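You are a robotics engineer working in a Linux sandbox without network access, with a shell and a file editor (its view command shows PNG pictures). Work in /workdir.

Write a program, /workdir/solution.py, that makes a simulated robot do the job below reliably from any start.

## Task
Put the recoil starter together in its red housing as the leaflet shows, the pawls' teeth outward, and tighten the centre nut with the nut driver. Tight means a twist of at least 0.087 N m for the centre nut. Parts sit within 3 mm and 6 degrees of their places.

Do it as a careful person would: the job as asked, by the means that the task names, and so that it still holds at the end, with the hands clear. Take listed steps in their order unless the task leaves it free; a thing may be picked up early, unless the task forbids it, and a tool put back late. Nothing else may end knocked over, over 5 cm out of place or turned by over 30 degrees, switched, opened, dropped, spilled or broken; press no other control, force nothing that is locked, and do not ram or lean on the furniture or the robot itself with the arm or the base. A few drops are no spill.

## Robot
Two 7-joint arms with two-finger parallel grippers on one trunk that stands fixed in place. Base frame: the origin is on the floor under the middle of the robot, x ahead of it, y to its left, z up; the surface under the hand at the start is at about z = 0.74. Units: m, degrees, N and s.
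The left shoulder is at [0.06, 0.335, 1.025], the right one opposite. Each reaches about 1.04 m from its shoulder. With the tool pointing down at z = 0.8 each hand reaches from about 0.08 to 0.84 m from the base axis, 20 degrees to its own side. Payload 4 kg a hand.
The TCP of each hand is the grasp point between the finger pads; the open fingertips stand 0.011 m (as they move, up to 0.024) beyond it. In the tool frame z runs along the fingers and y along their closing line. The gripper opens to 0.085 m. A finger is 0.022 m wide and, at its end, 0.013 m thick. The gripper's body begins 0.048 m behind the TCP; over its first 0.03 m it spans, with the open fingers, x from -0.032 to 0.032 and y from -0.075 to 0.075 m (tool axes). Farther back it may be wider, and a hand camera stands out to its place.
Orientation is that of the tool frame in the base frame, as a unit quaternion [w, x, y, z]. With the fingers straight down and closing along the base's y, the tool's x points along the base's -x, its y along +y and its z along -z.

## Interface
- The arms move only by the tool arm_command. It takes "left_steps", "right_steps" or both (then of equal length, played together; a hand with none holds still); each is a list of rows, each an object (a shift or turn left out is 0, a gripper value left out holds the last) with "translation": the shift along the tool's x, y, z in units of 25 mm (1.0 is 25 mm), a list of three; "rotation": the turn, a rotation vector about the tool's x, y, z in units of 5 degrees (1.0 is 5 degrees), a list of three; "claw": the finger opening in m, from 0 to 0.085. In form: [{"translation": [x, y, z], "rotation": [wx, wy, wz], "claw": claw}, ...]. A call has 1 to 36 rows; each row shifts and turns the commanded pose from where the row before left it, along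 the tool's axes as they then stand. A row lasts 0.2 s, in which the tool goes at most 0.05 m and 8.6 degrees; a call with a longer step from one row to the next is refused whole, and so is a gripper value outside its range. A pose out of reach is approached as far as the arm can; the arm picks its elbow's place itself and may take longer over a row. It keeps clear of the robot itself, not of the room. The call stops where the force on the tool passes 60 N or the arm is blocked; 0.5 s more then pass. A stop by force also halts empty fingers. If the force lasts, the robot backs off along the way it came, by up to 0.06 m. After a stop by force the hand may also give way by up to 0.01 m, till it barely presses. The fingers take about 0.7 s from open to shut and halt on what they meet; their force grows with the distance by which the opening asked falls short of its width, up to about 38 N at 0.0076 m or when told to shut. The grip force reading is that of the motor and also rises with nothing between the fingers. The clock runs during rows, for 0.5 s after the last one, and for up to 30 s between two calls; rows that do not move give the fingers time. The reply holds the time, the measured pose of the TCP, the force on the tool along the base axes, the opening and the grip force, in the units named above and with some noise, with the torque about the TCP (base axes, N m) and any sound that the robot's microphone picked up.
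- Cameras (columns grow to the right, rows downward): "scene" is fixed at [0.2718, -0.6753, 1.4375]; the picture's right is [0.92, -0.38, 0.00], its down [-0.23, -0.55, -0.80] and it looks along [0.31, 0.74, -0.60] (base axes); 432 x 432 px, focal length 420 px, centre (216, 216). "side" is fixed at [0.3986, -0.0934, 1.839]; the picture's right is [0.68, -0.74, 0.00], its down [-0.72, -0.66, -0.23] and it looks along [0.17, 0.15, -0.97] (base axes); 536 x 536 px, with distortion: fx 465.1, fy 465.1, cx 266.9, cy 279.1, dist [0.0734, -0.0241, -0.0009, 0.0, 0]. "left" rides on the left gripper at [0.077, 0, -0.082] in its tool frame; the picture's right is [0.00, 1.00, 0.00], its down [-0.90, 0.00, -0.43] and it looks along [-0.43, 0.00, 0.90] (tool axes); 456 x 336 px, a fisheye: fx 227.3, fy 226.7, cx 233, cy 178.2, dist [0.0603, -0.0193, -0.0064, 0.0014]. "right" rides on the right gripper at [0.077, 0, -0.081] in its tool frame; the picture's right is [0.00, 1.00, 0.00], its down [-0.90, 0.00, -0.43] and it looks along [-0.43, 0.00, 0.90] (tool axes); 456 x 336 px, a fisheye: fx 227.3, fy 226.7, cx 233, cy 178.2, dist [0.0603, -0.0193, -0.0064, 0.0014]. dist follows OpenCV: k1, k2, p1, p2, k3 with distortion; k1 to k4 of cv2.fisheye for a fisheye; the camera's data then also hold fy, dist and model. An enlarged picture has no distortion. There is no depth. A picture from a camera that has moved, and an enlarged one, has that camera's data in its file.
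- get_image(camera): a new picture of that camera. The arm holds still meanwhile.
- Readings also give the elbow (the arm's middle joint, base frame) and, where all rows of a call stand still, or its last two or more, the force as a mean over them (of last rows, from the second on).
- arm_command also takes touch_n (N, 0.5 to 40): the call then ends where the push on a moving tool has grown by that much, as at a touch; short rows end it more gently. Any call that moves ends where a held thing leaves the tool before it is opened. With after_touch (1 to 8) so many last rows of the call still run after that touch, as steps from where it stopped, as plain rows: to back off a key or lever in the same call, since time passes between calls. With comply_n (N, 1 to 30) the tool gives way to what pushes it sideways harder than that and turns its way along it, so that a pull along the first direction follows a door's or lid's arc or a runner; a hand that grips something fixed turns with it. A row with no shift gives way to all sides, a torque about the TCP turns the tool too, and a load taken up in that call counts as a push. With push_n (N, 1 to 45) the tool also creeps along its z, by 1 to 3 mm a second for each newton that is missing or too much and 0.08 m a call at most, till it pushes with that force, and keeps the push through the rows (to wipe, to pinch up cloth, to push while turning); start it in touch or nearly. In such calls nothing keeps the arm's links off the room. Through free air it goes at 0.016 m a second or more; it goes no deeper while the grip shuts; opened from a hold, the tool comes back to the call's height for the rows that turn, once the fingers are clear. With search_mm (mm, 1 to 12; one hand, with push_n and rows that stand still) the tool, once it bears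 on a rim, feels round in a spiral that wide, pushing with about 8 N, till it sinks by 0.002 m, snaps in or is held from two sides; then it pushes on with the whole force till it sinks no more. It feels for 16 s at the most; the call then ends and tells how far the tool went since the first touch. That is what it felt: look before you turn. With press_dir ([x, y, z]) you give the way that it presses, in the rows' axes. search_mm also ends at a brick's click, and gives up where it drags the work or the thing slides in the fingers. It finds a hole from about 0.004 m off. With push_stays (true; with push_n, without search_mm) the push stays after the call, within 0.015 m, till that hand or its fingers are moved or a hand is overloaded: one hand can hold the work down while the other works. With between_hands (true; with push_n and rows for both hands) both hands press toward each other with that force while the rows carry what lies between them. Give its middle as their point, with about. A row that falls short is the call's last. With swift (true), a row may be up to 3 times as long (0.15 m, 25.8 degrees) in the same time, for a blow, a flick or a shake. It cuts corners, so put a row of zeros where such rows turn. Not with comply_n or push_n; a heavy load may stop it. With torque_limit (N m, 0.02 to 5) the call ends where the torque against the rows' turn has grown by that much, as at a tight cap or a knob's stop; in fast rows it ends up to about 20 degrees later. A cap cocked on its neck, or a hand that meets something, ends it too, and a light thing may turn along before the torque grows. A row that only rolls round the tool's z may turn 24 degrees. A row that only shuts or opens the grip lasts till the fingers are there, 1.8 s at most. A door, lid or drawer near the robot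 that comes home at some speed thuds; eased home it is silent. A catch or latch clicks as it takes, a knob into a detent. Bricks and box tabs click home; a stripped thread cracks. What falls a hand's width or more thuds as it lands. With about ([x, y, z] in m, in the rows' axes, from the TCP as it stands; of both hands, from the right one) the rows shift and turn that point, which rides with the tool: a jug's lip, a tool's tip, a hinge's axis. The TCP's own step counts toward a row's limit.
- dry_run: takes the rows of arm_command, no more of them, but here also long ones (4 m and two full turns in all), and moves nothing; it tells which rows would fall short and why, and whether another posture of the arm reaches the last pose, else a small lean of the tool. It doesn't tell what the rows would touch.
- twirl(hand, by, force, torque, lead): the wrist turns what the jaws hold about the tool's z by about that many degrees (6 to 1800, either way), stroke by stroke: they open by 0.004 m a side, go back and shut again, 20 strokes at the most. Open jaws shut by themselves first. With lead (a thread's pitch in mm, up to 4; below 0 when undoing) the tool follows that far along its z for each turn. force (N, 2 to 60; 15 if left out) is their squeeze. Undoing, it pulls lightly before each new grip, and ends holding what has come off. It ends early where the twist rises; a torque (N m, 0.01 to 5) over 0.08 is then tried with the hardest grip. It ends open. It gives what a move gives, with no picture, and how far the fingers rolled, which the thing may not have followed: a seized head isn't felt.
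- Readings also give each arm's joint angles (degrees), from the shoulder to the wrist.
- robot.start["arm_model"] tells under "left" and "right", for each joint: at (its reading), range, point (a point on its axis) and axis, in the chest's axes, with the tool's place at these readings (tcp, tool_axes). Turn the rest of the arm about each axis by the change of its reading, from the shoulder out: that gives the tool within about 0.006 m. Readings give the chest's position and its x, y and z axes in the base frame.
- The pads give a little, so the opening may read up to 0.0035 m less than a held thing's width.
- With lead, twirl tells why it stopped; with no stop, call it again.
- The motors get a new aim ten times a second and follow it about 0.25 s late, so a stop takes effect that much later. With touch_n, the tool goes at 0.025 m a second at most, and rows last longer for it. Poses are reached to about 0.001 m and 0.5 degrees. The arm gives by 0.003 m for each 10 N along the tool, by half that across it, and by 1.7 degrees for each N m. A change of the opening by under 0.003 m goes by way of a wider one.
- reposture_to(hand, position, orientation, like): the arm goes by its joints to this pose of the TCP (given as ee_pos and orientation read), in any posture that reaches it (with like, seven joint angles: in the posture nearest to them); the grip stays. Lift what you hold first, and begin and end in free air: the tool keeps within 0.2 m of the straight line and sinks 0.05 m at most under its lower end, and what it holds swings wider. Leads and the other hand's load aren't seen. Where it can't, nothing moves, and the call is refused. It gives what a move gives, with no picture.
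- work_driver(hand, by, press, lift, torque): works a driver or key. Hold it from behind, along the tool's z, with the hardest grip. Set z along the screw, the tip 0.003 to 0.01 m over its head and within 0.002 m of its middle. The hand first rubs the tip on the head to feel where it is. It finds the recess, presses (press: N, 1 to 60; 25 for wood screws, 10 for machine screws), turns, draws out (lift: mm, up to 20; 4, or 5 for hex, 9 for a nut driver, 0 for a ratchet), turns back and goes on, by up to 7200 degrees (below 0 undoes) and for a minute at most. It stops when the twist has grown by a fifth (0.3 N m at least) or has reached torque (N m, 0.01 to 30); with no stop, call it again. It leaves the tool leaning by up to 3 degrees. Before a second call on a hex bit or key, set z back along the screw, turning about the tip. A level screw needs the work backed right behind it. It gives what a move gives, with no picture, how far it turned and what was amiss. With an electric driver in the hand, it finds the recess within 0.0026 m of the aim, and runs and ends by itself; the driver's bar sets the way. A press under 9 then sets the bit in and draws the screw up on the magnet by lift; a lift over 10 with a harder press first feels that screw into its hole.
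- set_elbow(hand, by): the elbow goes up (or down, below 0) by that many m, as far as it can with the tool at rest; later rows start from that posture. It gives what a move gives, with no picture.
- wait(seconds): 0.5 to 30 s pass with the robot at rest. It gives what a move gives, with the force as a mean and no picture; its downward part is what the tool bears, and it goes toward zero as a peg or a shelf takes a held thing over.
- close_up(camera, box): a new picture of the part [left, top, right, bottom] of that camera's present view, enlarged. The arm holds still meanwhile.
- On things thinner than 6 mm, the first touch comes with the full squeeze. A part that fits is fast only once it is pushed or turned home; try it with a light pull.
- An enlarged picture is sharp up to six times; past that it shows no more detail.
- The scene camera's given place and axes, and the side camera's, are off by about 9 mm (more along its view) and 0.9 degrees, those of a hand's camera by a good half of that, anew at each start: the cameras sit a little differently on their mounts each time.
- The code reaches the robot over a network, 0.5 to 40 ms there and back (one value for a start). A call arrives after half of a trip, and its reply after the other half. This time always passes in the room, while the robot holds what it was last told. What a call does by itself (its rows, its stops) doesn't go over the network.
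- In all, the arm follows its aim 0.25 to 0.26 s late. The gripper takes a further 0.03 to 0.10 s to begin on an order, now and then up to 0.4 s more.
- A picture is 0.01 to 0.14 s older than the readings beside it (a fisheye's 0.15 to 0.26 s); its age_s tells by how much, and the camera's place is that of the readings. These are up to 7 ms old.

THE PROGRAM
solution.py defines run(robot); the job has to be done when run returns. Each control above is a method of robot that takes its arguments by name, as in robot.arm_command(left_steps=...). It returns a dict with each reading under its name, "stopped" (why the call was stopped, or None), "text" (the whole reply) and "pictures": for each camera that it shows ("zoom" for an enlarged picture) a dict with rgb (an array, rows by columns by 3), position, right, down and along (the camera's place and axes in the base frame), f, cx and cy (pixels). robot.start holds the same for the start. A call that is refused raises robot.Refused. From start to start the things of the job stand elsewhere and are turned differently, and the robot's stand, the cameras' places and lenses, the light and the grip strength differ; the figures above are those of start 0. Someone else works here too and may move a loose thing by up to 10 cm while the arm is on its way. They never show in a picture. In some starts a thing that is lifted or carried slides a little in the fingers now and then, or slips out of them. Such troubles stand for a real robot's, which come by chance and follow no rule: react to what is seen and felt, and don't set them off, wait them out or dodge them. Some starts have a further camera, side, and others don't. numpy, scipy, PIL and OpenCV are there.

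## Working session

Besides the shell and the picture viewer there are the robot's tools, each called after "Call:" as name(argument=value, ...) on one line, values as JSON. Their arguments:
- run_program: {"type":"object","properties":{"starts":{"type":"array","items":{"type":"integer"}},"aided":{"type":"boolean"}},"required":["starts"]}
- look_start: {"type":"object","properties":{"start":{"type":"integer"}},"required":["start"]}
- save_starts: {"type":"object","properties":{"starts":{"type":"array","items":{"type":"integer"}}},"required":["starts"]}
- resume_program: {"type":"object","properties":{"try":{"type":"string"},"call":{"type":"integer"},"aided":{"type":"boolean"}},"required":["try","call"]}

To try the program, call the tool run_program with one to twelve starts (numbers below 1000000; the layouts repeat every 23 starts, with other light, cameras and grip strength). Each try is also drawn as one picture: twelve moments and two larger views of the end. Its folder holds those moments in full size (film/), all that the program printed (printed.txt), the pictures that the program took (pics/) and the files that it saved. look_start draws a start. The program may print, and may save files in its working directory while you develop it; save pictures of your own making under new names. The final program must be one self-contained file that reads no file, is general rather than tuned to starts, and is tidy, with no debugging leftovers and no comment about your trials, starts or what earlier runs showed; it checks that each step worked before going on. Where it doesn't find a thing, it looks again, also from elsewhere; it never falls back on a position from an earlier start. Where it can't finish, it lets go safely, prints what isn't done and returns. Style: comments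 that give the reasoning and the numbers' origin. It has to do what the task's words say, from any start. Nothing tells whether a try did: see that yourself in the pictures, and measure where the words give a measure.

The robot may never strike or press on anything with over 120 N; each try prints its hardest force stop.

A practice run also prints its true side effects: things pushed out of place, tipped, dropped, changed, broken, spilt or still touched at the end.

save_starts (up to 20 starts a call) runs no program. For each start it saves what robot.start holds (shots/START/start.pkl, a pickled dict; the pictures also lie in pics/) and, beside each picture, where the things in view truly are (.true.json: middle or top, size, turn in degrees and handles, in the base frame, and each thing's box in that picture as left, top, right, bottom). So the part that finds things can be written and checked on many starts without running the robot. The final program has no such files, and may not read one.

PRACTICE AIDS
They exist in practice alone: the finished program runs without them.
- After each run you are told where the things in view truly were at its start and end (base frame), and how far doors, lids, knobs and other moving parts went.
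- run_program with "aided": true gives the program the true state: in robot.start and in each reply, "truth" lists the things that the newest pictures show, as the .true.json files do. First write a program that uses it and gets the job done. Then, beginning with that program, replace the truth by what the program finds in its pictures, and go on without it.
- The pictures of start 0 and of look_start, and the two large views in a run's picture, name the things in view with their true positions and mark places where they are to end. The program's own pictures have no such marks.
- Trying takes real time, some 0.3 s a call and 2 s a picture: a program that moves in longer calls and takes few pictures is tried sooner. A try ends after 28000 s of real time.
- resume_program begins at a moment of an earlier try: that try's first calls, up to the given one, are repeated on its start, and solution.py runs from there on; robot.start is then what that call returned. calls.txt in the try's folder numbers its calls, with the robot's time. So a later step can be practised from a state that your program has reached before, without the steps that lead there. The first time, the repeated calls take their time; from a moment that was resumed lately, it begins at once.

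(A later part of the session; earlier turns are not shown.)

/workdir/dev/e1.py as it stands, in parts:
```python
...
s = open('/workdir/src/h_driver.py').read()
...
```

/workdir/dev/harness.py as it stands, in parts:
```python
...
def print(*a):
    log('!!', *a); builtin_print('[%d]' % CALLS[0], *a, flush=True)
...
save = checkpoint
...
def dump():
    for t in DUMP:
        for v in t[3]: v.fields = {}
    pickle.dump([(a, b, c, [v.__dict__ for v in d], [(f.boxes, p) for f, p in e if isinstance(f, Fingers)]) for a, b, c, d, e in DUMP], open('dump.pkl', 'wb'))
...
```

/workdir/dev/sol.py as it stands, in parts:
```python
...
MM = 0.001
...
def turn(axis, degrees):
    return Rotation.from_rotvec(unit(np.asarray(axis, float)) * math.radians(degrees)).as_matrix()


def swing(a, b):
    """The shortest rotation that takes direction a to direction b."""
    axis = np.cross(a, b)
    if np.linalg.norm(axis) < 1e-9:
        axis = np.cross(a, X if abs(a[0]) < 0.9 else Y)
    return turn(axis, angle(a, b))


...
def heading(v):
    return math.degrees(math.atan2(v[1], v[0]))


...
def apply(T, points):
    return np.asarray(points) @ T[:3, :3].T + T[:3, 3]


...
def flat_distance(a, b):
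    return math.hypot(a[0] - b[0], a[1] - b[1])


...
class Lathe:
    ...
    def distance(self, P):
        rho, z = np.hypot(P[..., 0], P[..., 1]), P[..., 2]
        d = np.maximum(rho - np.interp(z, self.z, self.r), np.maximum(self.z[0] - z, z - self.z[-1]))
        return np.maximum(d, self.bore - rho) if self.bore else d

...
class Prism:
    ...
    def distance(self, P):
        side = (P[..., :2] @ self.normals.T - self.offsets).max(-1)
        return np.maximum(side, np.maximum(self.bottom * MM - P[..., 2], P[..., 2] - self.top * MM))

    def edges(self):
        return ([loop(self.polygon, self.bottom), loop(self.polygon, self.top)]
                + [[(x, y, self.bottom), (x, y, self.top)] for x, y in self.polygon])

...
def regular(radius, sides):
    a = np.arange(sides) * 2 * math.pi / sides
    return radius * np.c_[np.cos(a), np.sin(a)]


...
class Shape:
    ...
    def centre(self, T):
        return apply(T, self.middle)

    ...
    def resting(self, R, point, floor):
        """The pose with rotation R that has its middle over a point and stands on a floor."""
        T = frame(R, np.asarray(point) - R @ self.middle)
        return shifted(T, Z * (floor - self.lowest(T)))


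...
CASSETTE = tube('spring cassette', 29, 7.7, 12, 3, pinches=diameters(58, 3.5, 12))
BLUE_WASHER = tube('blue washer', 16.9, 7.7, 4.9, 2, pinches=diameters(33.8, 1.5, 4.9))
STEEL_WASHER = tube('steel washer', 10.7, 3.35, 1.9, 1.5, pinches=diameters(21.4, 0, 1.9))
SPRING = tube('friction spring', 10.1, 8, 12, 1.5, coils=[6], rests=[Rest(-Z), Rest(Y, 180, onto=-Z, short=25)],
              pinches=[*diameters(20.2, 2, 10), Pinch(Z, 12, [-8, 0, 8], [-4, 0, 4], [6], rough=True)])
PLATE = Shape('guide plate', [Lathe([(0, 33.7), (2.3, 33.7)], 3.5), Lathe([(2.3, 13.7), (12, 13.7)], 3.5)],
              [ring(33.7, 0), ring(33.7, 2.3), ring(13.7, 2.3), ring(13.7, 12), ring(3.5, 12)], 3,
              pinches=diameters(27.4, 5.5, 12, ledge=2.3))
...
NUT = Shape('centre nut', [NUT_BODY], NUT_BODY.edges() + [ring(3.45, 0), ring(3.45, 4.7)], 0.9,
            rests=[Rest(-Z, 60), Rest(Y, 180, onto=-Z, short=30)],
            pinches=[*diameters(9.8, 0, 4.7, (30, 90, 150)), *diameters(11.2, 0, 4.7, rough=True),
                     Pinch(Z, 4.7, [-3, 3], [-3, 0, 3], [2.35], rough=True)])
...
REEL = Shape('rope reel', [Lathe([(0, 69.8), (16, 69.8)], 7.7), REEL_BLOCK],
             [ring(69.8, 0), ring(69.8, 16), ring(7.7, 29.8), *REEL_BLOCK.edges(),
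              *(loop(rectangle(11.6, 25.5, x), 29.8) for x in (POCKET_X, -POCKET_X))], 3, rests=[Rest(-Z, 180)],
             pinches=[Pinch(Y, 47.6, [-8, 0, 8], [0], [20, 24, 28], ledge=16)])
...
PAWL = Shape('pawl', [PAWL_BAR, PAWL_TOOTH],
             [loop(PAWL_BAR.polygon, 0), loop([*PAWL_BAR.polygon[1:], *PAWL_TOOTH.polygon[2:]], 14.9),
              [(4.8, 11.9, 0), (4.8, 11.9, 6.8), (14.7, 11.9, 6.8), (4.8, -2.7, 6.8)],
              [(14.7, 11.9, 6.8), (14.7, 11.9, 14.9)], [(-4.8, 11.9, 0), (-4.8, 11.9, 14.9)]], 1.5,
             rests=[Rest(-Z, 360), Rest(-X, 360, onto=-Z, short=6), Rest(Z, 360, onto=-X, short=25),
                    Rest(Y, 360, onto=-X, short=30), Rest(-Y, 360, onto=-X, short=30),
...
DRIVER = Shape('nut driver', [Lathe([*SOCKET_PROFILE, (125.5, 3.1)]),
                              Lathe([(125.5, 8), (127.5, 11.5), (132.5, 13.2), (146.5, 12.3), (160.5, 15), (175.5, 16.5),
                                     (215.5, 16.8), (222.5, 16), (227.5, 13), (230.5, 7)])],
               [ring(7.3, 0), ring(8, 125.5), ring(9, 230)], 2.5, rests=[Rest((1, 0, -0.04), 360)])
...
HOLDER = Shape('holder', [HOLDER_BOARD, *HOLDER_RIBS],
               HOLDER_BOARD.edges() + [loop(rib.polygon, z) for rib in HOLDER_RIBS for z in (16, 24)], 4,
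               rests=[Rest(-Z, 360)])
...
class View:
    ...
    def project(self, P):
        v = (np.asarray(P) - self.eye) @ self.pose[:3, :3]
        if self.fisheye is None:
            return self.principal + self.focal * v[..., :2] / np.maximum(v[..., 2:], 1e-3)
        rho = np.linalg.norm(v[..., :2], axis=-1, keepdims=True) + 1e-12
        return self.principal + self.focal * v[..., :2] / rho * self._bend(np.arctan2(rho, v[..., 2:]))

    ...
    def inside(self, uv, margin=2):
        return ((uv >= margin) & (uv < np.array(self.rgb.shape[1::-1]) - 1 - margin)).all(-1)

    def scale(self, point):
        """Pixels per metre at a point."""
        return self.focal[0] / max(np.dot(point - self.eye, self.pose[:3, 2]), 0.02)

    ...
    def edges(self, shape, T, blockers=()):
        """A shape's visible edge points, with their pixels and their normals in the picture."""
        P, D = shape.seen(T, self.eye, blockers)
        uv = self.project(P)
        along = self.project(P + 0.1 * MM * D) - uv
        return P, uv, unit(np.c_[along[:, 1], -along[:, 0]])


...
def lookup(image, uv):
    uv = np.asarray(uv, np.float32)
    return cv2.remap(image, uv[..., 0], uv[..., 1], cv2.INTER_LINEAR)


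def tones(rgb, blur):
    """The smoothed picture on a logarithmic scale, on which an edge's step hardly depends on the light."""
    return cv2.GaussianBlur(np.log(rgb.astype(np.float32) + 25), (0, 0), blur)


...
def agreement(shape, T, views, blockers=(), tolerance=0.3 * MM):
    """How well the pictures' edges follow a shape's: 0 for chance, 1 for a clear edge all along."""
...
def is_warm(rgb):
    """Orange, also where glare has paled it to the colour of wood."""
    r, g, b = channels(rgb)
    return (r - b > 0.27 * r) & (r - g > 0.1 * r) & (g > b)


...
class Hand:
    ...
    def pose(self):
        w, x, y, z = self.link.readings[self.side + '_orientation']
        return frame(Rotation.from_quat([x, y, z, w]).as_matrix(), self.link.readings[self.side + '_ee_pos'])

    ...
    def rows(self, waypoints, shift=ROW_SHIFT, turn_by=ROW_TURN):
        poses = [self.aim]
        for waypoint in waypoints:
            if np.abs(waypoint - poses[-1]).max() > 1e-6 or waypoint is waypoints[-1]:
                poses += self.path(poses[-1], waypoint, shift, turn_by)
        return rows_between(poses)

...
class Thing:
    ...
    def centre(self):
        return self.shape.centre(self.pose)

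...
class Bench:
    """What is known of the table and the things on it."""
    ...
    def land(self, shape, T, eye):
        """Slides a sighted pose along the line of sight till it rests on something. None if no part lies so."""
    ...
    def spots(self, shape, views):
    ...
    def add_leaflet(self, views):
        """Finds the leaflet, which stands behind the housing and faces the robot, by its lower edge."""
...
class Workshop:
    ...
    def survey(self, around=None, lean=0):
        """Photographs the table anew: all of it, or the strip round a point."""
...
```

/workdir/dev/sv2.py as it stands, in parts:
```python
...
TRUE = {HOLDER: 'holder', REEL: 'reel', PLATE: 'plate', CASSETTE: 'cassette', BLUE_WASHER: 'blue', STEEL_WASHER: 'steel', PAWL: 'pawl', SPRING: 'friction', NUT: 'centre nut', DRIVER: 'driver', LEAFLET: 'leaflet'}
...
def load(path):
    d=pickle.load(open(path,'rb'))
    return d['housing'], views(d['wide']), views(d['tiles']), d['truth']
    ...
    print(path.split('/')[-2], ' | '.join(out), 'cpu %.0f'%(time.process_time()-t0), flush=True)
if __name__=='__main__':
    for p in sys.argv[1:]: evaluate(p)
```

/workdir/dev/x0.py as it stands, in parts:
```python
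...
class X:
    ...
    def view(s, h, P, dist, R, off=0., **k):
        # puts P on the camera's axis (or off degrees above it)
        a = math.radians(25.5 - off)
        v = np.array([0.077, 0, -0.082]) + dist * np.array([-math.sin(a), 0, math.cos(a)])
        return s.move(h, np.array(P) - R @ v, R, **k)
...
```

```bash
cat /tmp/a.txt /tmp/b.txt; uptime
```

```text
040_start23 leaf(-17,-2;-1) | holder 0.50/0.17 d1 s2.9 y-0 | reel 0.66/0.00 d2 | plate 0.80/0.66 d3 | cassette 0.64/0.24 d4 | driver 0.57/0.33 d2 s2.2 y179 | blue 0.85/0.58 d0 | steel 0.88/0.73 d1 | pawl 0.67/0.42 d1 | pawl 0.59/0.42 d1 | friction 0.80/0.61 d3 | centre nut 0.60/0.39 d1 cpu 90
040_start24 leaf(-17,8;1) | holder 0.46/0.14 d1 s2.7 y-1 | reel 0.67/0.06 d2 | plate 0.80/0.53 d1 | cassette 0.80/0.22 d3 | driver 0.56/0.38 d3 s2.0 y180 | blue 0.82/0.44 d0 | steel 0.86/0.66 d1 | pawl 0.67/0.38 d1 | PAWL MISSING(24,[[0.712, -0.044, 0.747], [0.538, 0.155, 0.763]]) | friction 0.76/0.43 d0 | centre nut 0.54/0.41 d2 cpu 100
040_start25 leaf(-18,-1;1) | holder 0.51/0.00 d0 s3.6 y0 | reel 0.63/0.00 d2 | plate 0.79/0.64 d2 | cassette 0.87/0.00 d1 | driver 0.53/0.31 d2 s1.3 y178 | blue 0.87/0.55 d1 | steel 0.83/0.73 d0 | pawl 0.72/0.43 d0 | pawl 0.69/0.43 d1 | friction 0.78/0.44 d1 | centre nut 0.53/0.43 d0 cpu 103
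040_start26 leaf(-20,-5;-1) | holder 0.48/0.00 d1 s2.9 y-0 | reel 0.62/0.00 d0 | plate 0.77/0.65 d2 | cassette 0.76/0.25 d1 | driver 0.49/0.30 d2 s1.9 y179 | blue 0.86/0.42 d0 | steel 0.88/0.65 d1 | pawl 0.67/0.41 d0 | pawl 0.65/0.41 d1 | friction 0.80/0.38 d0 | centre nut 0.60/0.41 d0 cpu 96
040_start29 leaf(-18,4;1) | holder 0.46/0.00 d1 s3.0 y0 | reel 0.62/0.00 d3 | plate 0.80/0.61 d2 | cassette 0.91/0.21 d1 | driver 0.48/0.30 d2 s1.8 y179 | blue 0.88/0.46 d1 | steel 0.79/0.32 d0 | pawl 0.66/0.42 d1 | pawl 0.59/0.42 d2 | friction RANK4 0.33/0.37 d1 | centre nut 0.58/0.44 d1 cpu 111
040_start30 leaf(-19,-3;-1) | holder 0.38/0.25 d14 s1.0 y91 | reel 0.69/0.00 d3 | plate 0.80/0.56 d2 | cassette 0.83/0.24 d2 | driver 0.59/0.38 d2 s1.3 y179 | blue 0.88/0.47 d3 | steel 0.89/0.49 d2 | pawl 0.68/0.44 d2 | pawl 0.53/0.44 d2 | friction 0.69/0.57 d2 | centre nut 0.63/0.49 d2 cpu 109
040_start31 leaf(-16,-3;0) | holder 0.33/0.24 d0 s3.1 y-1 | reel 0.66/0.00 d1 | plate 0.79/0.60 d2 | cassette 0.85/0.22 d1 | driver 0.56/0.38 d4 s2.1 y179 | blue 0.86/0.55 d2 | steel 0.91/0.68 d1 | pawl 0.66/0.40 d2 | pawl 0.49/0.40 d2 | friction 0.74/0.43 d1 | centre nut 0.56/0.43 d1 cpu 102
040_start32 leaf(-20,1;1) | holder 0.35/0.21 d1 s3.6 y0 | reel 0.66/0.00 d2 | plate 0.82/0.57 d1 | cassette 0.77/0.26 d2 | driver 0.53/0.37 d3 s1.2 y178 | blue 0.81/0.45 d2 | steel 0.90/0.70 d0 | pawl 0.62/0.40 d0 | pawl 0.61/0.40 d1 | friction 0.86/0.37 d1 | centre nut 0.59/0.39 d1 cpu 103
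 16:51:13 up 16 min,  0 users,  load average: 3.32, 2.82, 1.65
```

```bash
tail -n 2 /tmp/a.txt /tmp/b.txt; cd /workdir/dev; cat > e5.py <<'E'
from sv2 import *
def crops(path, point, r=0.05):
    H, wide, tiles, truth = load(path); out=[]
    for v in tiles:
        uv=v.project(np.array(point))
        if v.inside(uv,5):
            im=v.rgb.copy(); cv2.circle(im,tuple(int(x) for x in uv),40,(0,255,0),1); out.append(im)
    return out
H,w,t,tr=load('../runs/040_start29/survey.pkl'); sp=[x for x in tr if 'friction' in x['name']]; print(sp)
ims=crops('../runs/040_start24/survey.pkl',[0.538,0.155,0.763])[:2]+crops('../runs/040_start29/survey.pkl',sp[0]['centre'])[:2]
H,w,t,tr=load('../runs/040_start30/survey.pkl'); ho=[x for x in tr if 'holder' in x['name']]; print(ho)
ims+=[cv2.copyMakeBorder(v.rgb,0,456-v.rgb.shape[0],0,0,0) for v in w if v.inside(v.project(np.array(ho[0]['centre'])),20)][:3]
print(len(ims))
while len(ims)%3: ims.append(ims[0]*0)
Image=__import__('PIL.Image').Image
Image.fromarray(np.vstack([np.hstack(ims[i:i+3]) for i in range(0,len(ims),3)])).save('../v/s1.png')
E
python3 e5.py
```

```text
==> /tmp/a.txt <==
040_start27 leaf(-17,-3;0) | holder 0.38/0.25 d1 s3.6 y-0 | reel 0.63/0.00 d2 | plate 0.74/0.68 d1 | cassette 0.86/0.24 d1 | driver 0.53/0.31 d2 s1.9 y180 | blue 0.83/0.43 d0 | steel 0.89/0.83 d1 | pawl 0.55/0.43 d1 | pawl 0.47/0.43 d1 | friction 0.85/0.45 d2 | centre nut 0.56/0.44 d1 cpu 118
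040_start28 leaf(-17,-7;1) | holder 0.45/0.30 d0 s4.7 y0 | reel 0.65/0.00 d1 | plate 0.76/0.62 d2 | cassette 0.68/0.11 d1 | driver 0.50/0.39 d3 s2.5 y178 | blue 0.93/0.47 d1 | steel 0.87/0.70 d1 | pawl 0.68/0.35 d1 | pawl 0.56/0.35 d1 | friction 0.72/0.36 d1 | centre nut 0.41/0.37 d1 cpu 94

==> /tmp/b.txt <==
040_start33 leaf(-19,1;-1) | holder 0.42/0.20 d1 s3.6 y-0 | reel 0.62/0.00 d1 | plate 0.79/0.62 d2 | cassette 0.85/0.00 d1 | driver 0.51/0.41 d3 s2.1 y178 | blue 0.88/0.54 d1 | steel 0.89/0.73 d1 | pawl 0.63/0.37 d0 | pawl 0.44/0.37 d1 | friction 0.72/0.36 d3 | CENTRE NUT MISSING(15,[[0.514, -0.103, 0.745]]) cpu 96
040_start34 leaf(-20,-5;-1) | holder 0.40/0.00 d0 s3.8 y0 | reel 0.64/0.00 d2 | plate 0.81/0.59 d2 | cassette 0.90/0.15 d1 | driver 0.56/0.39 d3 s2.3 y179 | blue 0.83/0.44 d1 | steel 0.87/0.69 d1 | pawl 0.71/0.37 d1 | pawl 0.70/0.37 d0 | friction 0.75/0.42 d1 | centre nut 0.58/0.42 d0 cpu 97
[{'name': 'friction spring', 'centre': [0.552, -0.133, 0.75], 'size': [0.021, 0.021, 0.012], 'yaw': -4.0, 'tilt': 90, 'foot_top_z': [0.737, 0.763]}]
[{'name': 'starter parts holder', 'centre': [0.527, -0.097, 0.752], 'size': [0.2, 0.18, 0.024], 'yaw': -92.0, 'tilt': 0, 'foot_top_z': [0.74, 0.764]}]
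4
```

View /workdir/v/s1.png

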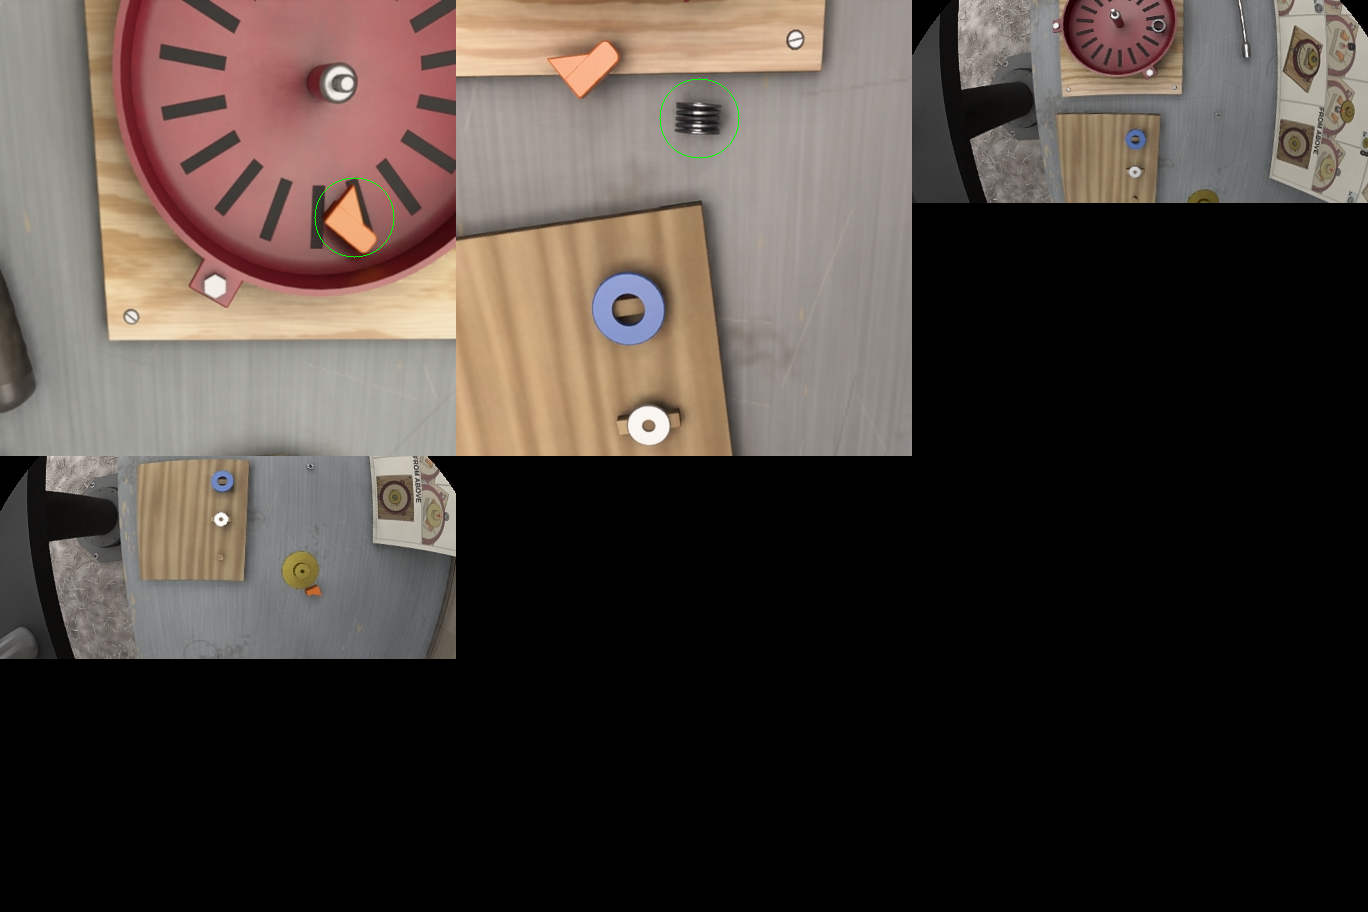

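```bash
cd /workdir/dev; export OMP_NUM_THREADS=1; cat > e6.py <<'E'
from sv2 import *
def why(path, shape, name, k=0):
    H, wide, tiles, truth = load(path); bench=Bench(H)
    tr=[x for x in truth if name in x['name']][k]; p=np.array(tr['centre']); print(path, tr)
    vs=[v for v in (wide if shape.radius>.025 else tiles) if v.inside(v.project(p),5)]
    sp=sorted(bench.spots(shape, vs), key=lambda s:-s[0])
    for i,(m,T,v) in enumerate(sp):
        c=shape.centre(T)
        if np.linalg.norm(v.project(c)-v.project(p))/v.scale(p)<(0.012 if shape.radius<.1 else .04):
            th=bench.land(shape,T,v.eye)
            print(' rank',i,'merit %.2f'%m, c, 'rest',shape.rests.index(Thing(shape,T).rest), 'yaw %.0f'%heading(T[:3,0]), th and th.centre, 'agree %.2f'%agreement(shape,T,[v],tolerance=float(np.clip(0.06 * shape.radius, 0.8 * MM, 4 * MM))))
    print('  views', len(vs), 'spots', len(sp), [round(s[0],2) for s in sp[:8]], [is_warm(lookup(v.rgb, v.project(p)[None,None]))[0,0] for v in vs], [lookup(v.rgb, v.project(p)[None,None])[0,0] for v in vs])
if __name__=='__main__':
    why('../runs/040_start24/survey.pkl', PAWL, 'pawl', 1)
    why('../runs/040_start29/survey.pkl', SPRING, 'friction')
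    why('../runs/040_start30/survey.pkl', HOLDER, 'holder')
    why('../runs/040_start33/survey.pkl', NUT, 'centre nut')
E
python3 e6.py
```

```text
../runs/040_start24/survey.pkl {'name': 'orange pawl', 'centre': [0.538, 0.155, 0.763], 'size': [0.02, 0.024, 0.015], 'yaw': -128.0, 'tilt': 0, 'foot_top_z': [0.756, 0.771]}
 rank 3 merit 0.21 [0.535 0.158 0.753] rest 0 yaw -133 [0.536 0.156 0.763] agree 0.49
 rank 12 merit 0.08 [0.528 0.152 0.753] rest 0 yaw 41 [0.53  0.151 0.763] agree 0.41
 rank 21 merit 0.01 [0.544 0.148 0.758] rest 4 yaw -112 [0.545 0.147 0.768] agree 0.28
 rank 29 merit -0.05 [0.548 0.158 0.758] rest 4 yaw 72 [0.549 0.156 0.768] agree 0.29
  views 1 spots 41 [np.float32(0.33), np.float32(0.28), np.float32(0.26), np.float32(0.21), np.float32(0.21), np.float32(0.2), np.float32(0.16), np.float32(0.12)] [np.True_] [array([244, 175, 124], dtype=uint8)]
../runs/040_start29/survey.pkl {'name': 'friction spring', 'centre': [0.552, -0.133, 0.75], 'size': [0.021, 0.021, 0.012], 'yaw': -4.0, 'tilt': 90, 'foot_top_z': [0.737, 0.763]}
 rank 3 merit 0.33 [ 0.551 -0.133  0.756] rest 1 yaw 175 [ 0.551 -0.133  0.75 ] agree 0.48
  views 1 spots 80 [np.float32(0.6), np.float32(0.54), np.float32(0.36), np.float32(0.33), np.float32(0.32), np.float32(0.3), np.float32(0.29), np.float32(0.29)] [np.False_] [array([105, 102, 103], dtype=uint8)]
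../runs/040_start30/survey.pkl {'name': 'starter parts holder', 'centre': [0.527, -0.097, 0.752], 'size': [0.2, 0.18, 0.024], 'yaw': -92.0, 'tilt': 0, 'foot_top_z': [0.74, 0.764]}
 rank 0 merit 0.38 [ 0.539 -0.085  0.758] rest 0 yaw 0 [ 0.538 -0.088  0.752] agree 0.61
 rank 1 merit 0.36 [ 0.512 -0.085  0.758] rest 0 yaw 0 [ 0.511 -0.088  0.752] agree 0.60
 rank 2 merit 0.34 [ 0.509 -0.108  0.758] rest 0 yaw 0 [ 0.508 -0.108  0.752] agree 0.46
 rank 3 merit 0.34 [ 0.533 -0.108  0.758] rest 0 yaw 178 [ 0.532 -0.108  0.752] agree 0.44
 rank 8 merit 0.16 [ 0.536 -0.059  0.758] rest 0 yaw 178 [ 0.535 -0.061  0.752] agree 0.40
 rank 9 merit 0.13 [ 0.512 -0.059  0.758] rest 0 yaw 178 [ 0.511 -0.061  0.752] agree 0.35
  views 2 spots 10 [np.float32(0.38), np.float32(0.36), np.float32(0.34), np.float32(0.34), np.float32(0.29), np.float32(0.28), np.float32(0.25), np.float32(0.24)] [np.True_, np.True_] [array([146, 125,  96], dtype=uint8), array([153, 131, 101], dtype=uint8)]
../runs/040_start33/survey.pkl {'name': 'centre nut', 'centre': [0.514, -0.103, 0.745], 'size': [0.01, 0.012, 0.005], 'yaw': -6.0, 'tilt': 90, 'foot_top_z': [0.74, 0.75]}
 rank 14 merit 0.34 [ 0.514 -0.104  0.748] rest 0 yaw 15 [ 0.513 -0.104  0.742] agree 0.41
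 rank 37 merit 0.29 [ 0.513 -0.112  0.751] rest 1 yaw 165 [ 0.512 -0.112  0.745] agree 0.46
 rank 98 merit 0.18 [ 0.511 -0.105  0.751] rest 1 yaw 15 [ 0.51  -0.105  0.745] agree 0.35
 rank 131 merit 0.11 [ 0.518 -0.109  0.751] rest 1 yaw 15 [ 0.517 -0.108  0.745] agree 0.27
 rank 133 merit 0.10 [ 0.522 -0.102  0.751] rest 1 yaw 135 [ 0.521 -0.105  0.745] agree 0.22
 rank 145 merit 0.07 [ 0.506 -0.105  0.751] rest 1 yaw 15 [ 0.505 -0.105  0.745] agree 0.21
 rank 150 merit 0.05 [ 0.517 -0.103  0.751] rest 1 yaw 0 [ 0.516 -0.102  0.745] agree 0.16
 rank 174 merit -0.01 [ 0.512 -0.113  0.751] rest 1 yaw 0 [ 0.511 -0.116  0.745] agree 0.23
  views 3 spots 240 [np.float32(0.55), np.float32(0.44), 0.43, np.float32(0.42), np.float32(0.4), np.float32(0.4), np.float32(0.4), np.float32(0.39)] [np.False_, np.False_, np.False_] [array([ 94,  98, 102], dtype=uint8), array([254, 255, 254], dtype=uint8), array([255, 255, 255], dtype=uint8)]
```

```bash
cd /workdir/dev; export OMP_NUM_THREADS=1; cat > e7.py <<'E'
from sv2 import *
from PIL import Image
for s in range(23,35):
    H, wide, tiles, truth = load(f'../runs/040_start{s}/survey.pkl'); bench=Bench(H)
    tr=[x for x in truth if 'holder' in x['name']][0]; p=np.array(tr['centre'])
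    T=HOLDER.resting(turn(Z,tr['yaw']),p,bench.table)
    tl=[v for v in tiles if flat_distance(v.target, p)<.22]
    print(s, p, tr['yaw'], [round(agreement(HOLDER,T,[v],tolerance=4*MM),2) for v in wide], [round(agreement(HOLDER,T,[v],tolerance=2*MM),2) for v in wide], round(agreement(HOLDER,T,tl,tolerance=1*MM)*len(tl),1))
    if s==30:
        ims=[]
        for v in wide:
            if v.inside(v.project(p),5):
                im=cv2.resize(v.rgb,None,fx=3,fy=3,interpolation=cv2.INTER_CUBIC)
                for uv in v.edges(HOLDER,T)[1]: cv2.circle(im,tuple(int(x) for x in uv*3+1),1,(0,255,0),-1)
                ims.append(im)
        Image.fromarray(np.vstack(ims)).save('../v/s2.png')
E
python3 e7.py
```

```text
23 [ 0.55  -0.25   0.752] -96.0 [0.0, 0.0, 0.0, 0.81, 0.57, 0.51] [0.0, 0.0, 0.0, 0.79, 0.56, 0.52] 3.1
24 [ 0.503 -0.142  0.752] -89.0 [0.0, 0.0, 0.62, 0.62, 0.56, 0.71] [0.0, 0.0, 0.74, 0.61, 0.58, 0.74] 3.1
25 [ 0.573 -0.253  0.752] -96.0 [0.0, 0.0, 0.0, 0.75, 0.55, 0.48] [0.0, 0.0, 0.0, 0.76, 0.56, 0.51] 4.1
26 [ 0.562 -0.279  0.752] -110.0 [0.0, 0.0, 0.0, 0.84, 0.55, 0.47] [0.0, 0.0, 0.0, 0.86, 0.51, 0.47] 3.0
27 [ 0.576 -0.138  0.752] -86.0 [0.0, 0.0, 0.0, 0.6, 0.49, 0.72] [0.0, 0.0, 0.0, 0.6, 0.51, 0.77] 3.8
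28 [ 0.5   -0.196  0.752] -90.0 [0.0, 0.0, 0.0, 0.71, 0.56, 0.64] [0.0, 0.0, 0.0, 0.71, 0.56, 0.67] 5.0
29 [ 0.477 -0.279  0.752] -83.0 [0.0, 0.0, 0.0, 0.85, 0.57, 0.5] [0.0, 0.0, 0.0, 0.87, 0.58, 0.51] 3.1
30 [ 0.527 -0.097  0.752] -92.0 [0.0, 0.0, 0.77, 0.57, 0.52, 0.82] [0.0, 0.0, 0.78, 0.59, 0.54, 0.87] 3.0
31 [ 0.555 -0.164  0.752] -92.0 [0.0, 0.0, 0.0, 0.61, 0.5, 0.72] [0.0, 0.0, 0.0, 0.62, 0.51, 0.76] 2.8
32 [ 0.489 -0.169  0.752] -87.0 [0.0, 0.0, 0.0, 0.6, 0.51, 0.76] [0.0, 0.0, 0.0, 0.59, 0.52, 0.81] 4.0
33 [ 0.522 -0.211  0.752] -99.0 [0.0, 0.0, 0.0, 0.66, 0.52, 0.53] [0.0, 0.0, 0.0, 0.66, 0.5, 0.57] 4.1
34 [ 0.533 -0.18   0.752] -72.0 [0.0, 0.0, 0.0, 0.61, 0.49, 0.71] [0.0, 0.0, 0.0, 0.61, 0.5, 0.74] 4.1
```

View /workdir/v/s2.png

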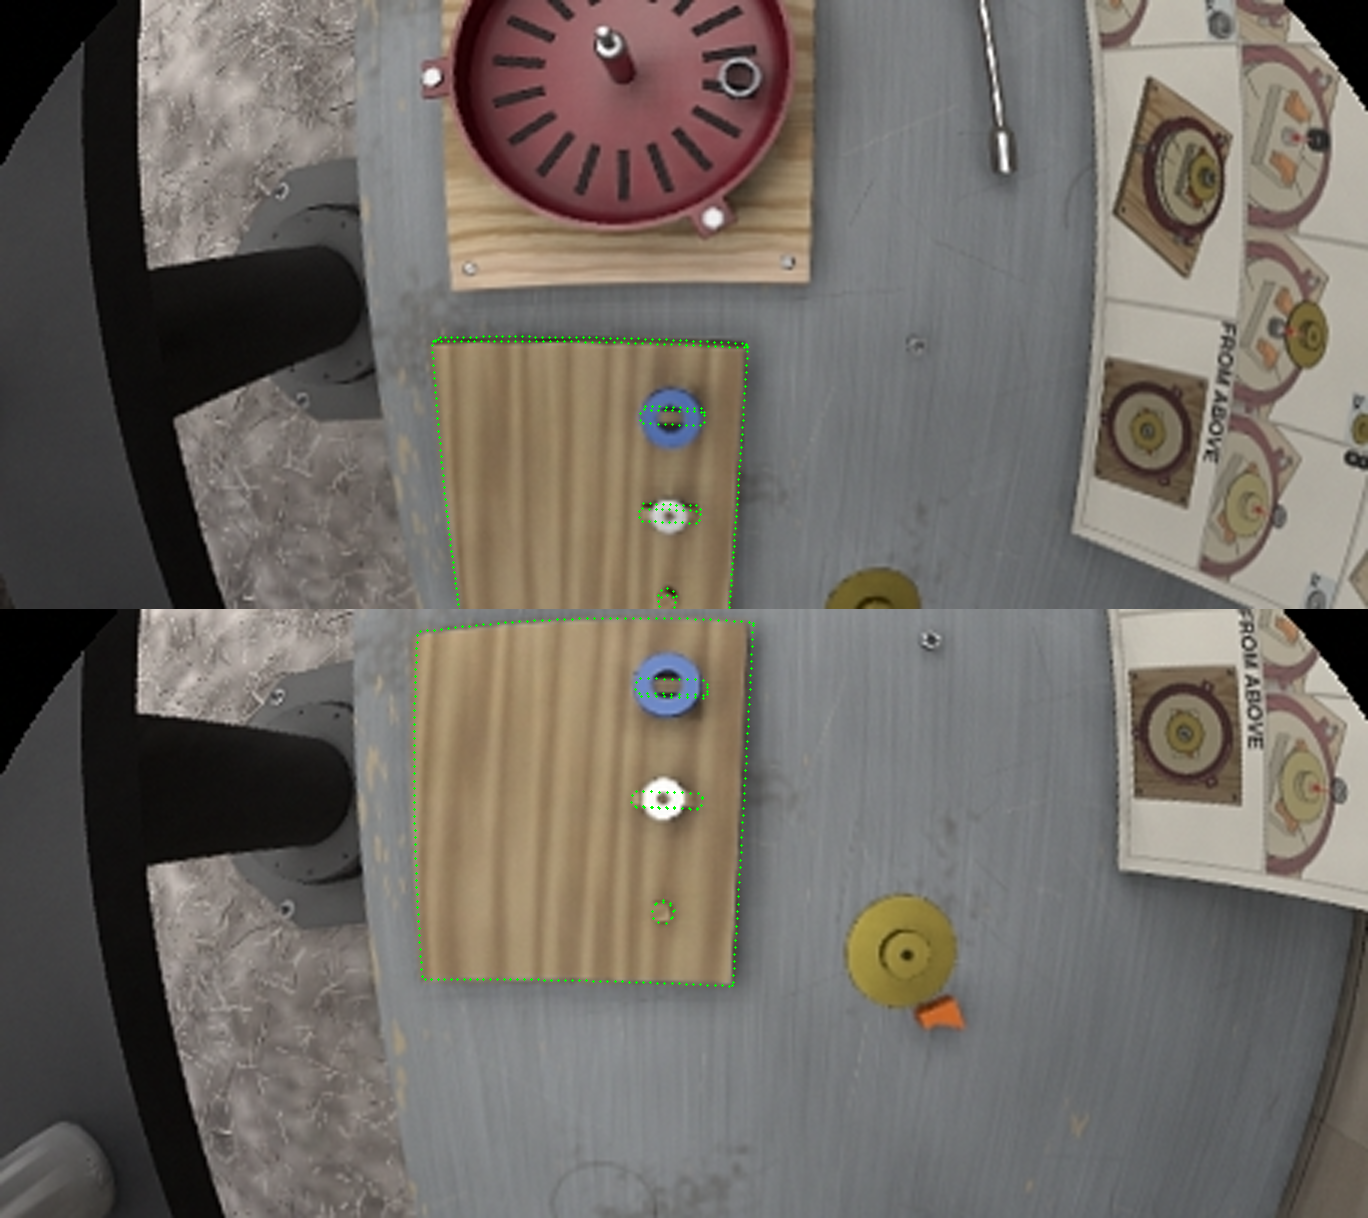

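```bash
cd /workdir/dev; export OMP_NUM_THREADS=1; cat ed.py; cat > e8.py <<'E'
# collect candidate features for the small parts
from sv2 import *
def standout(shape, T, view, image):
    centre = shape.centre(T)
    uv = view.project(centre)
    body = view.project(apply(T, shape.skin)) - uv
    inner = lookup(image, uv + np.stack([0.45 * body, 0.85 * body])).reshape(-1, 3)
    around = uv + regular((shape.radius + 2.5 * MM) * view.scale(centre), 24)
    outer = lookup(image, around[None, view.inside(around)])[0]
    odd = [((c - np.median(outer, 0)) ** 2).sum(1) for c in (inner, outer)]
    return [(np.mean(odd[0] / (odd[0] + k ** 2)), np.mean(odd[1] / (odd[1] + k ** 2))) for k in (.15,.3,.5)]
for s in map(int, sys.argv[1:]):
    H, wide, tiles, truth = load(f'../runs/040_start{s}/survey.pkl'); bench=Bench(H); bench.add_leaflet(wide); rows=[]
    for v in tiles: v.image=tones(v.rgb,0.8)
    for shape in (HOLDER, REEL, PLATE, CASSETTE, DRIVER):
        t=[x for x in truth if TRUE[shape] in x['name']][0]
        R=turn(Z,t['yaw']) if shape is not DRIVER else turn(Z,t['yaw']+180)@swing(DRIVER.rests[0].down,-Z)
        if shape is DRIVER: R=turn(Z,t['yaw']+180-heading(R[:,2]))@R
        T=shape.resting(R,np.array(t['centre']),t['foot_top_z'][0] if shape is not DRIVER else bench.table); bench.things.append(Thing(shape,T))
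    for shape in (BLUE_WASHER, STEEL_WASHER, PAWL, SPRING, NUT):
        tr=[x for x in truth if TRUE[shape] in x['name']]; best={}
        for m,T,v in sorted(bench.spots(shape,tiles), key=lambda s:-s[0])[:500]:
            if not v.inside(v.project(shape.centre(T))): continue
            if flat_distance(shape.centre(T), bench.things[1].pose[:3,3])<.3 and bench.things[1].distance(shape.centre(T)[None])[0]<0: continue
            th=bench.land(shape,T,v.eye)
            if th is None: continue
            ds=[flat_distance(th.centre,t['centre']) for t in tr]; k=int(np.argmin(ds))
            near=min(truth,key=lambda t:flat_distance(th.centre,t['centre'])); 
            rows.append(dict(shape=TRUE[shape], k=k, d=ds[k], m=float(m), so=standout(shape,T,v,v.image), c=th.centre, near=near['name'] if flat_distance(th.centre,near['centre'])<.02 else ''))
            if ds[k]<.005 and k not in best: best[k]=th
        bench.things+=best.values()
    pickle.dump(rows, open(f'/tmp/rows{s}.pkl','wb')); print(s, len(rows), flush=True)
E
(timeout 560 python3 e8.py 23 24 25 26 27 28 > /tmp/a.txt 2>&1 &) ; timeout 560 python3 e8.py 29 30 33 31 32 34 > /tmp/b.txt 2>&1; cat /tmp/a.txt /tmp/b.txt
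```

```text
def sub(path, old, new, count=1):
    path = '/workdir/src/' + path
    s = open(path).read()
    assert old in s, (path, old[:80])
    open(path, 'w').write(s.replace(old, new, count))
23 742
24 750
25 677
26 771
27 876
28 647
29 861
30 827
33 684
31 761
32 728
34 690
```

```bash
cd /workdir/dev; cat > e9.py <<'E'
import pickle, numpy as np
R={s:pickle.load(open(f'/tmp/rows{s}.pkl','rb')) for s in range(23,35)}
def ev(f, show=False):
    out={}
    for shape in ('blue','steel','pawl','friction','centre nut'):
        res=[]
        for s,rows in R.items():
            rs=[r for r in rows if r['shape']==shape]
            for k in ((0,1) if shape=='pawl' else (0,)):
                tr=[f(r) for r in rs if r['k']==k and r['d']<.006]
                fs=sorted([r for r in rs if r['d']>.02], key=lambda r:-f(r))
                t=max(tr,default=-9)
                above=[]
                for r in fs:
                    if f(r)>t and all(np.linalg.norm(r['c'][:2]-q['c'][:2])>.008 for q in above): above.append(r)
                res.append((t-f(fs[0]), len(above), s, t, fs[0]['near'], fs[0]['c'].round(3)))
        res.sort(key=lambda r:r[0])
        out[shape]=' '.join('%.2f/%d'%r[:2] for r in res[:4])
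        if show: print(shape, [(round(float(r[0]),2),r[1],r[2],round(float(r[3]),2),r[4],r[5].tolist()) for r in res[:4]])
    return out
print('base', ev(lambda r:r['m']))
for i in range(3):
    for w in (.5,1,2):
        for b in (1,2):
            print(i,w,b, ev(lambda r:r['m']+w*(r['so'][i][0]-b*r['so'][i][1])))
ev(lambda r:r['m']+1*(r['so'][1][0]-r['so'][1][1]), True)
E
python3 e9.py
```

```text
base {'blue': '0.27/0 0.31/0 0.31/0 0.36/0', 'steel': '0.09/0 0.10/0 0.13/0 0.15/0', 'pawl': '-0.17/34 0.02/0 0.04/0 0.09/0', 'friction': '-0.06/3 0.23/0 0.29/0 0.31/0', 'centre nut': '-0.24/67 -0.04/5 0.08/0 0.11/0'}
0 0.5 1 {'blue': '0.06/0 0.09/0 0.11/0 0.13/0', 'steel': '-0.04/1 0.01/0 0.03/0 0.09/0', 'pawl': '-0.11/9 0.14/0 0.22/0 0.28/0', 'friction': '0.06/0 0.13/0 0.24/0 0.32/0', 'centre nut': '-0.33/52 -0.05/3 0.09/0 0.12/0'}
0 0.5 2 {'blue': '-0.30/2 -0.21/1 -0.16/1 -0.15/1', 'steel': '-0.15/1 -0.13/1 -0.10/1 -0.06/1', 'pawl': '-0.32/36 -0.05/1 -0.03/1 0.03/0', 'friction': '-0.25/2 -0.04/1 -0.02/1 0.08/0', 'centre nut': '-0.51/66 -0.19/21 0.07/0 0.13/0'}
0 1 1 {'blue': '-0.23/2 -0.15/1 -0.14/1 -0.10/1', 'steel': '-0.18/1 -0.18/1 -0.08/1 -0.07/1', 'pawl': '-0.12/8 0.09/0 0.17/0 0.26/0', 'friction': '-0.08/1 0.08/0 0.15/0 0.21/0', 'centre nut': '-0.47/49 -0.19/14 0.01/0 0.07/0'}
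0 1 2 {'blue': '-0.95/4 -0.73/2 -0.69/2 -0.61/1', 'steel': '-0.67/2 -0.52/1 -0.44/3 -0.39/1', 'pawl': '-0.62/55 -0.38/14 -0.33/12 -0.25/8', 'friction': '-0.85/34 -0.44/16 -0.43/22 -0.06/2', 'centre nut': '-0.85/63 -0.48/33 -0.06/2 0.09/0'}
0 2 1 {'blue': '-0.82/3 -0.68/1 -0.58/2 -0.50/1', 'steel': '-0.76/1 -0.46/2 -0.31/3 -0.30/1', 'pawl': '-0.28/10 -0.22/2 -0.12/1 0.10/0', 'friction': '-0.49/8 -0.36/9 -0.22/7 -0.04/2', 'centre nut': '-0.76/50 -0.58/27 -0.20/4 -0.04/1'}
0 2 2 {'blue': '-2.26/5 -1.92/4 -1.86/4 -1.54/2', 'steel': '-1.75/4 -1.42/3 -1.26/7 -1.15/4', 'pawl': '-1.24/59 -1.07/17 -1.01/17 -0.97/26', 'friction': '-2.04/103 -1.64/66 -1.42/98 -0.77/17', 'centre nut': '-1.51/64 -1.16/39 -0.40/4 -0.15/2'}
1 0.5 1 {'blue': '0.13/0 0.17/0 0.20/0 0.21/0', 'steel': '-0.03/1 0.09/0 0.11/0 0.15/0', 'pawl': '-0.13/9 0.18/0 0.25/0 0.30/0', 'friction': '0.16/0 0.18/0 0.25/0 0.33/0', 'centre nut': '-0.24/43 0.00/0 0.07/0 0.08/0'}
1 0.5 2 {'blue': '-0.10/1 -0.07/1 -0.02/1 -0.01/1', 'steel': '-0.13/1 -0.03/1 0.04/0 0.08/0', 'pawl': '-0.26/34 0.02/0 0.08/0 0.09/0', 'friction': '-0.09/2 0.00/0 0.08/0 0.10/0', 'centre nut': '-0.38/62 0.04/0 0.08/0 0.09/0'}
1 1 1 {'blue': '-0.04/1 -0.01/1 0.01/0 0.10/0', 'steel': '-0.15/1 0.03/0 0.03/0 0.13/0', 'pawl': '-0.18/6 0.22/0 0.23/0 0.29/0', 'friction': '0.11/0 0.11/0 0.16/0 0.34/0', 'centre nut': '-0.38/39 -0.07/1 -0.02/1 -0.00/1'}
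1 1 2 {'blue': '-0.50/3 -0.41/1 -0.36/2 -0.30/2', 'steel': '-0.36/1 -0.33/1 -0.20/1 -0.16/2', 'pawl': '-0.51/45 -0.26/9 -0.11/2 -0.08/2', 'friction': '-0.52/17 -0.38/9 -0.28/5 0.17/0', 'centre nut': '-0.61/61 -0.05/2 -0.01/1 0.01/0'}
1 2 1 {'blue': '-0.39/2 -0.38/1 -0.22/1 -0.17/1', 'steel': '-0.40/1 -0.34/1 -0.10/1 -0.07/1', 'pawl': '-0.26/7 0.01/0 0.05/0 0.29/0', 'friction': '-0.33/5 -0.24/4 -0.11/6 0.16/0', 'centre nut': '-0.66/39 -0.34/5 -0.22/1 -0.19/4'}
1 2 2 {'blue': '-1.35/4 -1.27/2 -1.23/2 -1.05/5', 'steel': '-1.06/2 -0.82/2 -0.80/3 -0.55/3', 'pawl': '-1.00/60 -0.94/18 -0.60/10 -0.56/7', 'friction': '-1.38/90 -1.15/91 -1.02/62 -0.34/4', 'centre nut': '-1.13/58 -0.29/9 -0.20/4 -0.19/1'}
2 0.5 1 {'blue': '0.17/0 0.26/0 0.26/0 0.26/0', 'steel': '-0.00/1 0.16/0 0.19/0 0.20/0', 'pawl': '-0.12/8 0.14/0 0.20/0 0.29/0', 'friction': '0.20/0 0.21/0 0.29/0 0.33/0', 'centre nut': '-0.21/32 0.01/0 0.06/0 0.09/0'}
2 0.5 2 {'blue': '0.02/0 0.09/0 0.12/0 0.12/0', 'steel': '-0.09/1 0.08/0 0.16/0 0.17/0', 'pawl': '-0.24/28 0.02/0 0.09/0 0.13/0', 'friction': '0.01/0 0.09/0 0.17/0 0.17/0', 'centre nut': '-0.28/55 0.07/0 0.11/0 0.11/0'}
2 1 1 {'blue': '0.04/0 0.12/0 0.15/0 0.21/0', 'steel': '-0.10/1 0.17/0 0.21/0 0.22/0', 'pawl': '-0.15/6 0.24/0 0.28/0 0.30/0', 'friction': '0.18/0 0.18/0 0.20/0 0.34/0', 'centre nut': '-0.31/23 -0.05/1 0.01/0 0.01/0'}
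2 1 2 {'blue': '-0.16/1 -0.12/1 -0.09/1 -0.06/1', 'steel': '-0.28/1 0.01/0 0.02/0 0.05/0', 'pawl': '-0.36/36 -0.15/3 -0.01/1 0.11/0', 'friction': '-0.22/2 -0.22/2 -0.11/2 0.33/0', 'centre nut': '-0.46/53 -0.04/1 0.05/0 0.09/0'}
2 2 1 {'blue': '-0.17/1 -0.05/1 -0.01/1 0.01/0', 'steel': '-0.30/1 0.08/0 0.16/0 0.19/0', 'pawl': '-0.21/6 -0.13/1 0.19/0 0.26/0', 'friction': '-0.29/2 0.00/0 0.00/0 0.29/0', 'centre nut': '-0.51/19 -0.27/1 -0.21/5 -0.18/5'}
2 2 2 {'blue': '-0.72/2 -0.60/3 -0.58/2 -0.54/2', 'steel': '-0.65/2 -0.38/1 -0.38/1 -0.12/1', 'pawl': '-0.72/48 -0.71/14 -0.55/5 -0.03/1', 'friction': '-0.83/84 -0.74/43 -0.73/54 0.04/0', 'centre nut': '-0.86/57 -0.26/1 -0.14/4 -0.05/2'}
blue [(-0.04, 1, 31, 1.05, 'friction spring', [0.445, -0.295, 0.742]), (-0.01, 1, 33, 1.1, 'friction spring', [0.774, -0.092, 0.742]), (0.01, 0, 27, 1.16, 'orange pawl', [0.789, -0.052, 0.743]), (0.1, 0, 34, 1.02, 'steel washer', [0.584, -0.165, 0.766])]
steel [(-0.15, 1, 25, 1.09, 'friction spring', [0.439, -0.353, 0.741]), (0.03, 0, 23, 1.27, 'friction spring', [0.725, -0.152, 0.741]), (0.03, 0, 34, 1.2, 'friction spring', [0.644, -0.271, 0.741]), (0.13, 0, 27, 1.37, 'friction spring', [0.704, -0.114, 0.741])]
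pawl [(-0.18, 6, 24, 0.44, 'friction spring', [0.466, 0.052, 0.762]), (0.22, 0, 27, 0.78, '', [0.503, 0.381, 0.766]), (0.23, 0, 28, 0.78, '', [0.59, -0.166, 0.766]), (0.29, 0, 29, 0.92, '', [0.534, -0.325, 0.768])]
friction [(0.11, 0, 30, 0.78, 'centre nut', [0.722, 0.002, 0.746]), (0.11, 0, 26, 0.78, '', [0.59, -0.352, 0.77]), (0.16, 0, 32, 0.88, 'orange pawl', [0.386, -0.265, 0.746]), (0.34, 0, 31, 1.26, 'orange pawl', [0.581, -0.026, 0.77])]
centre nut [(-0.38, 39, 33, 0.38, '', [0.569, -0.278, 0.761]), (-0.07, 1, 28, 0.67, '', [0.861, 0.282, 0.745]), (-0.02, 1, 30, 1.23, '', [0.554, 0.085, 0.761]), (-0.0, 1, 24, 1.11, '', [0.523, 0.136, 0.761])]
```

```bash
cd /workdir/dev; cat > e5.py <<'E'
from sv2 import *
from PIL import Image
def crops(path, point, n=50):
    H, wide, tiles, truth = load(path); out=[]
    for v in tiles:
        uv=v.project(np.array(point))
        if v.inside(uv,5):
            im=cv2.copyMakeBorder(v.rgb,n,n,n,n,0); u,w=uv.astype(int)+n; out.append(cv2.resize(im[w-n:w+n,u-n:u+n],(300,300),interpolation=cv2.INTER_CUBIC))
    return out
ims=crops('../runs/040_start33/survey.pkl',[0.514,-0.103,0.745])+crops('../runs/040_start33/survey.pkl',[0.569,-0.278,0.761])[:1]
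for s in (28,30,24,25,27,31,32,34):
    H,w,t,tr=load(f'../runs/040_start{s}/survey.pkl'); ims+=crops(f'../runs/040_start{s}/survey.pkl',[x for x in tr if 'centre nut' in x['name']][0]['centre'])[:1]
while len(ims)%4: ims.append(ims[0]*0)
Image.fromarray(np.vstack([np.hstack(ims[i:i+4]) for i in range(0,len(ims),4)])).save('../v/s1.png')
E
python3 e5.py
```

```text
(no output)
```

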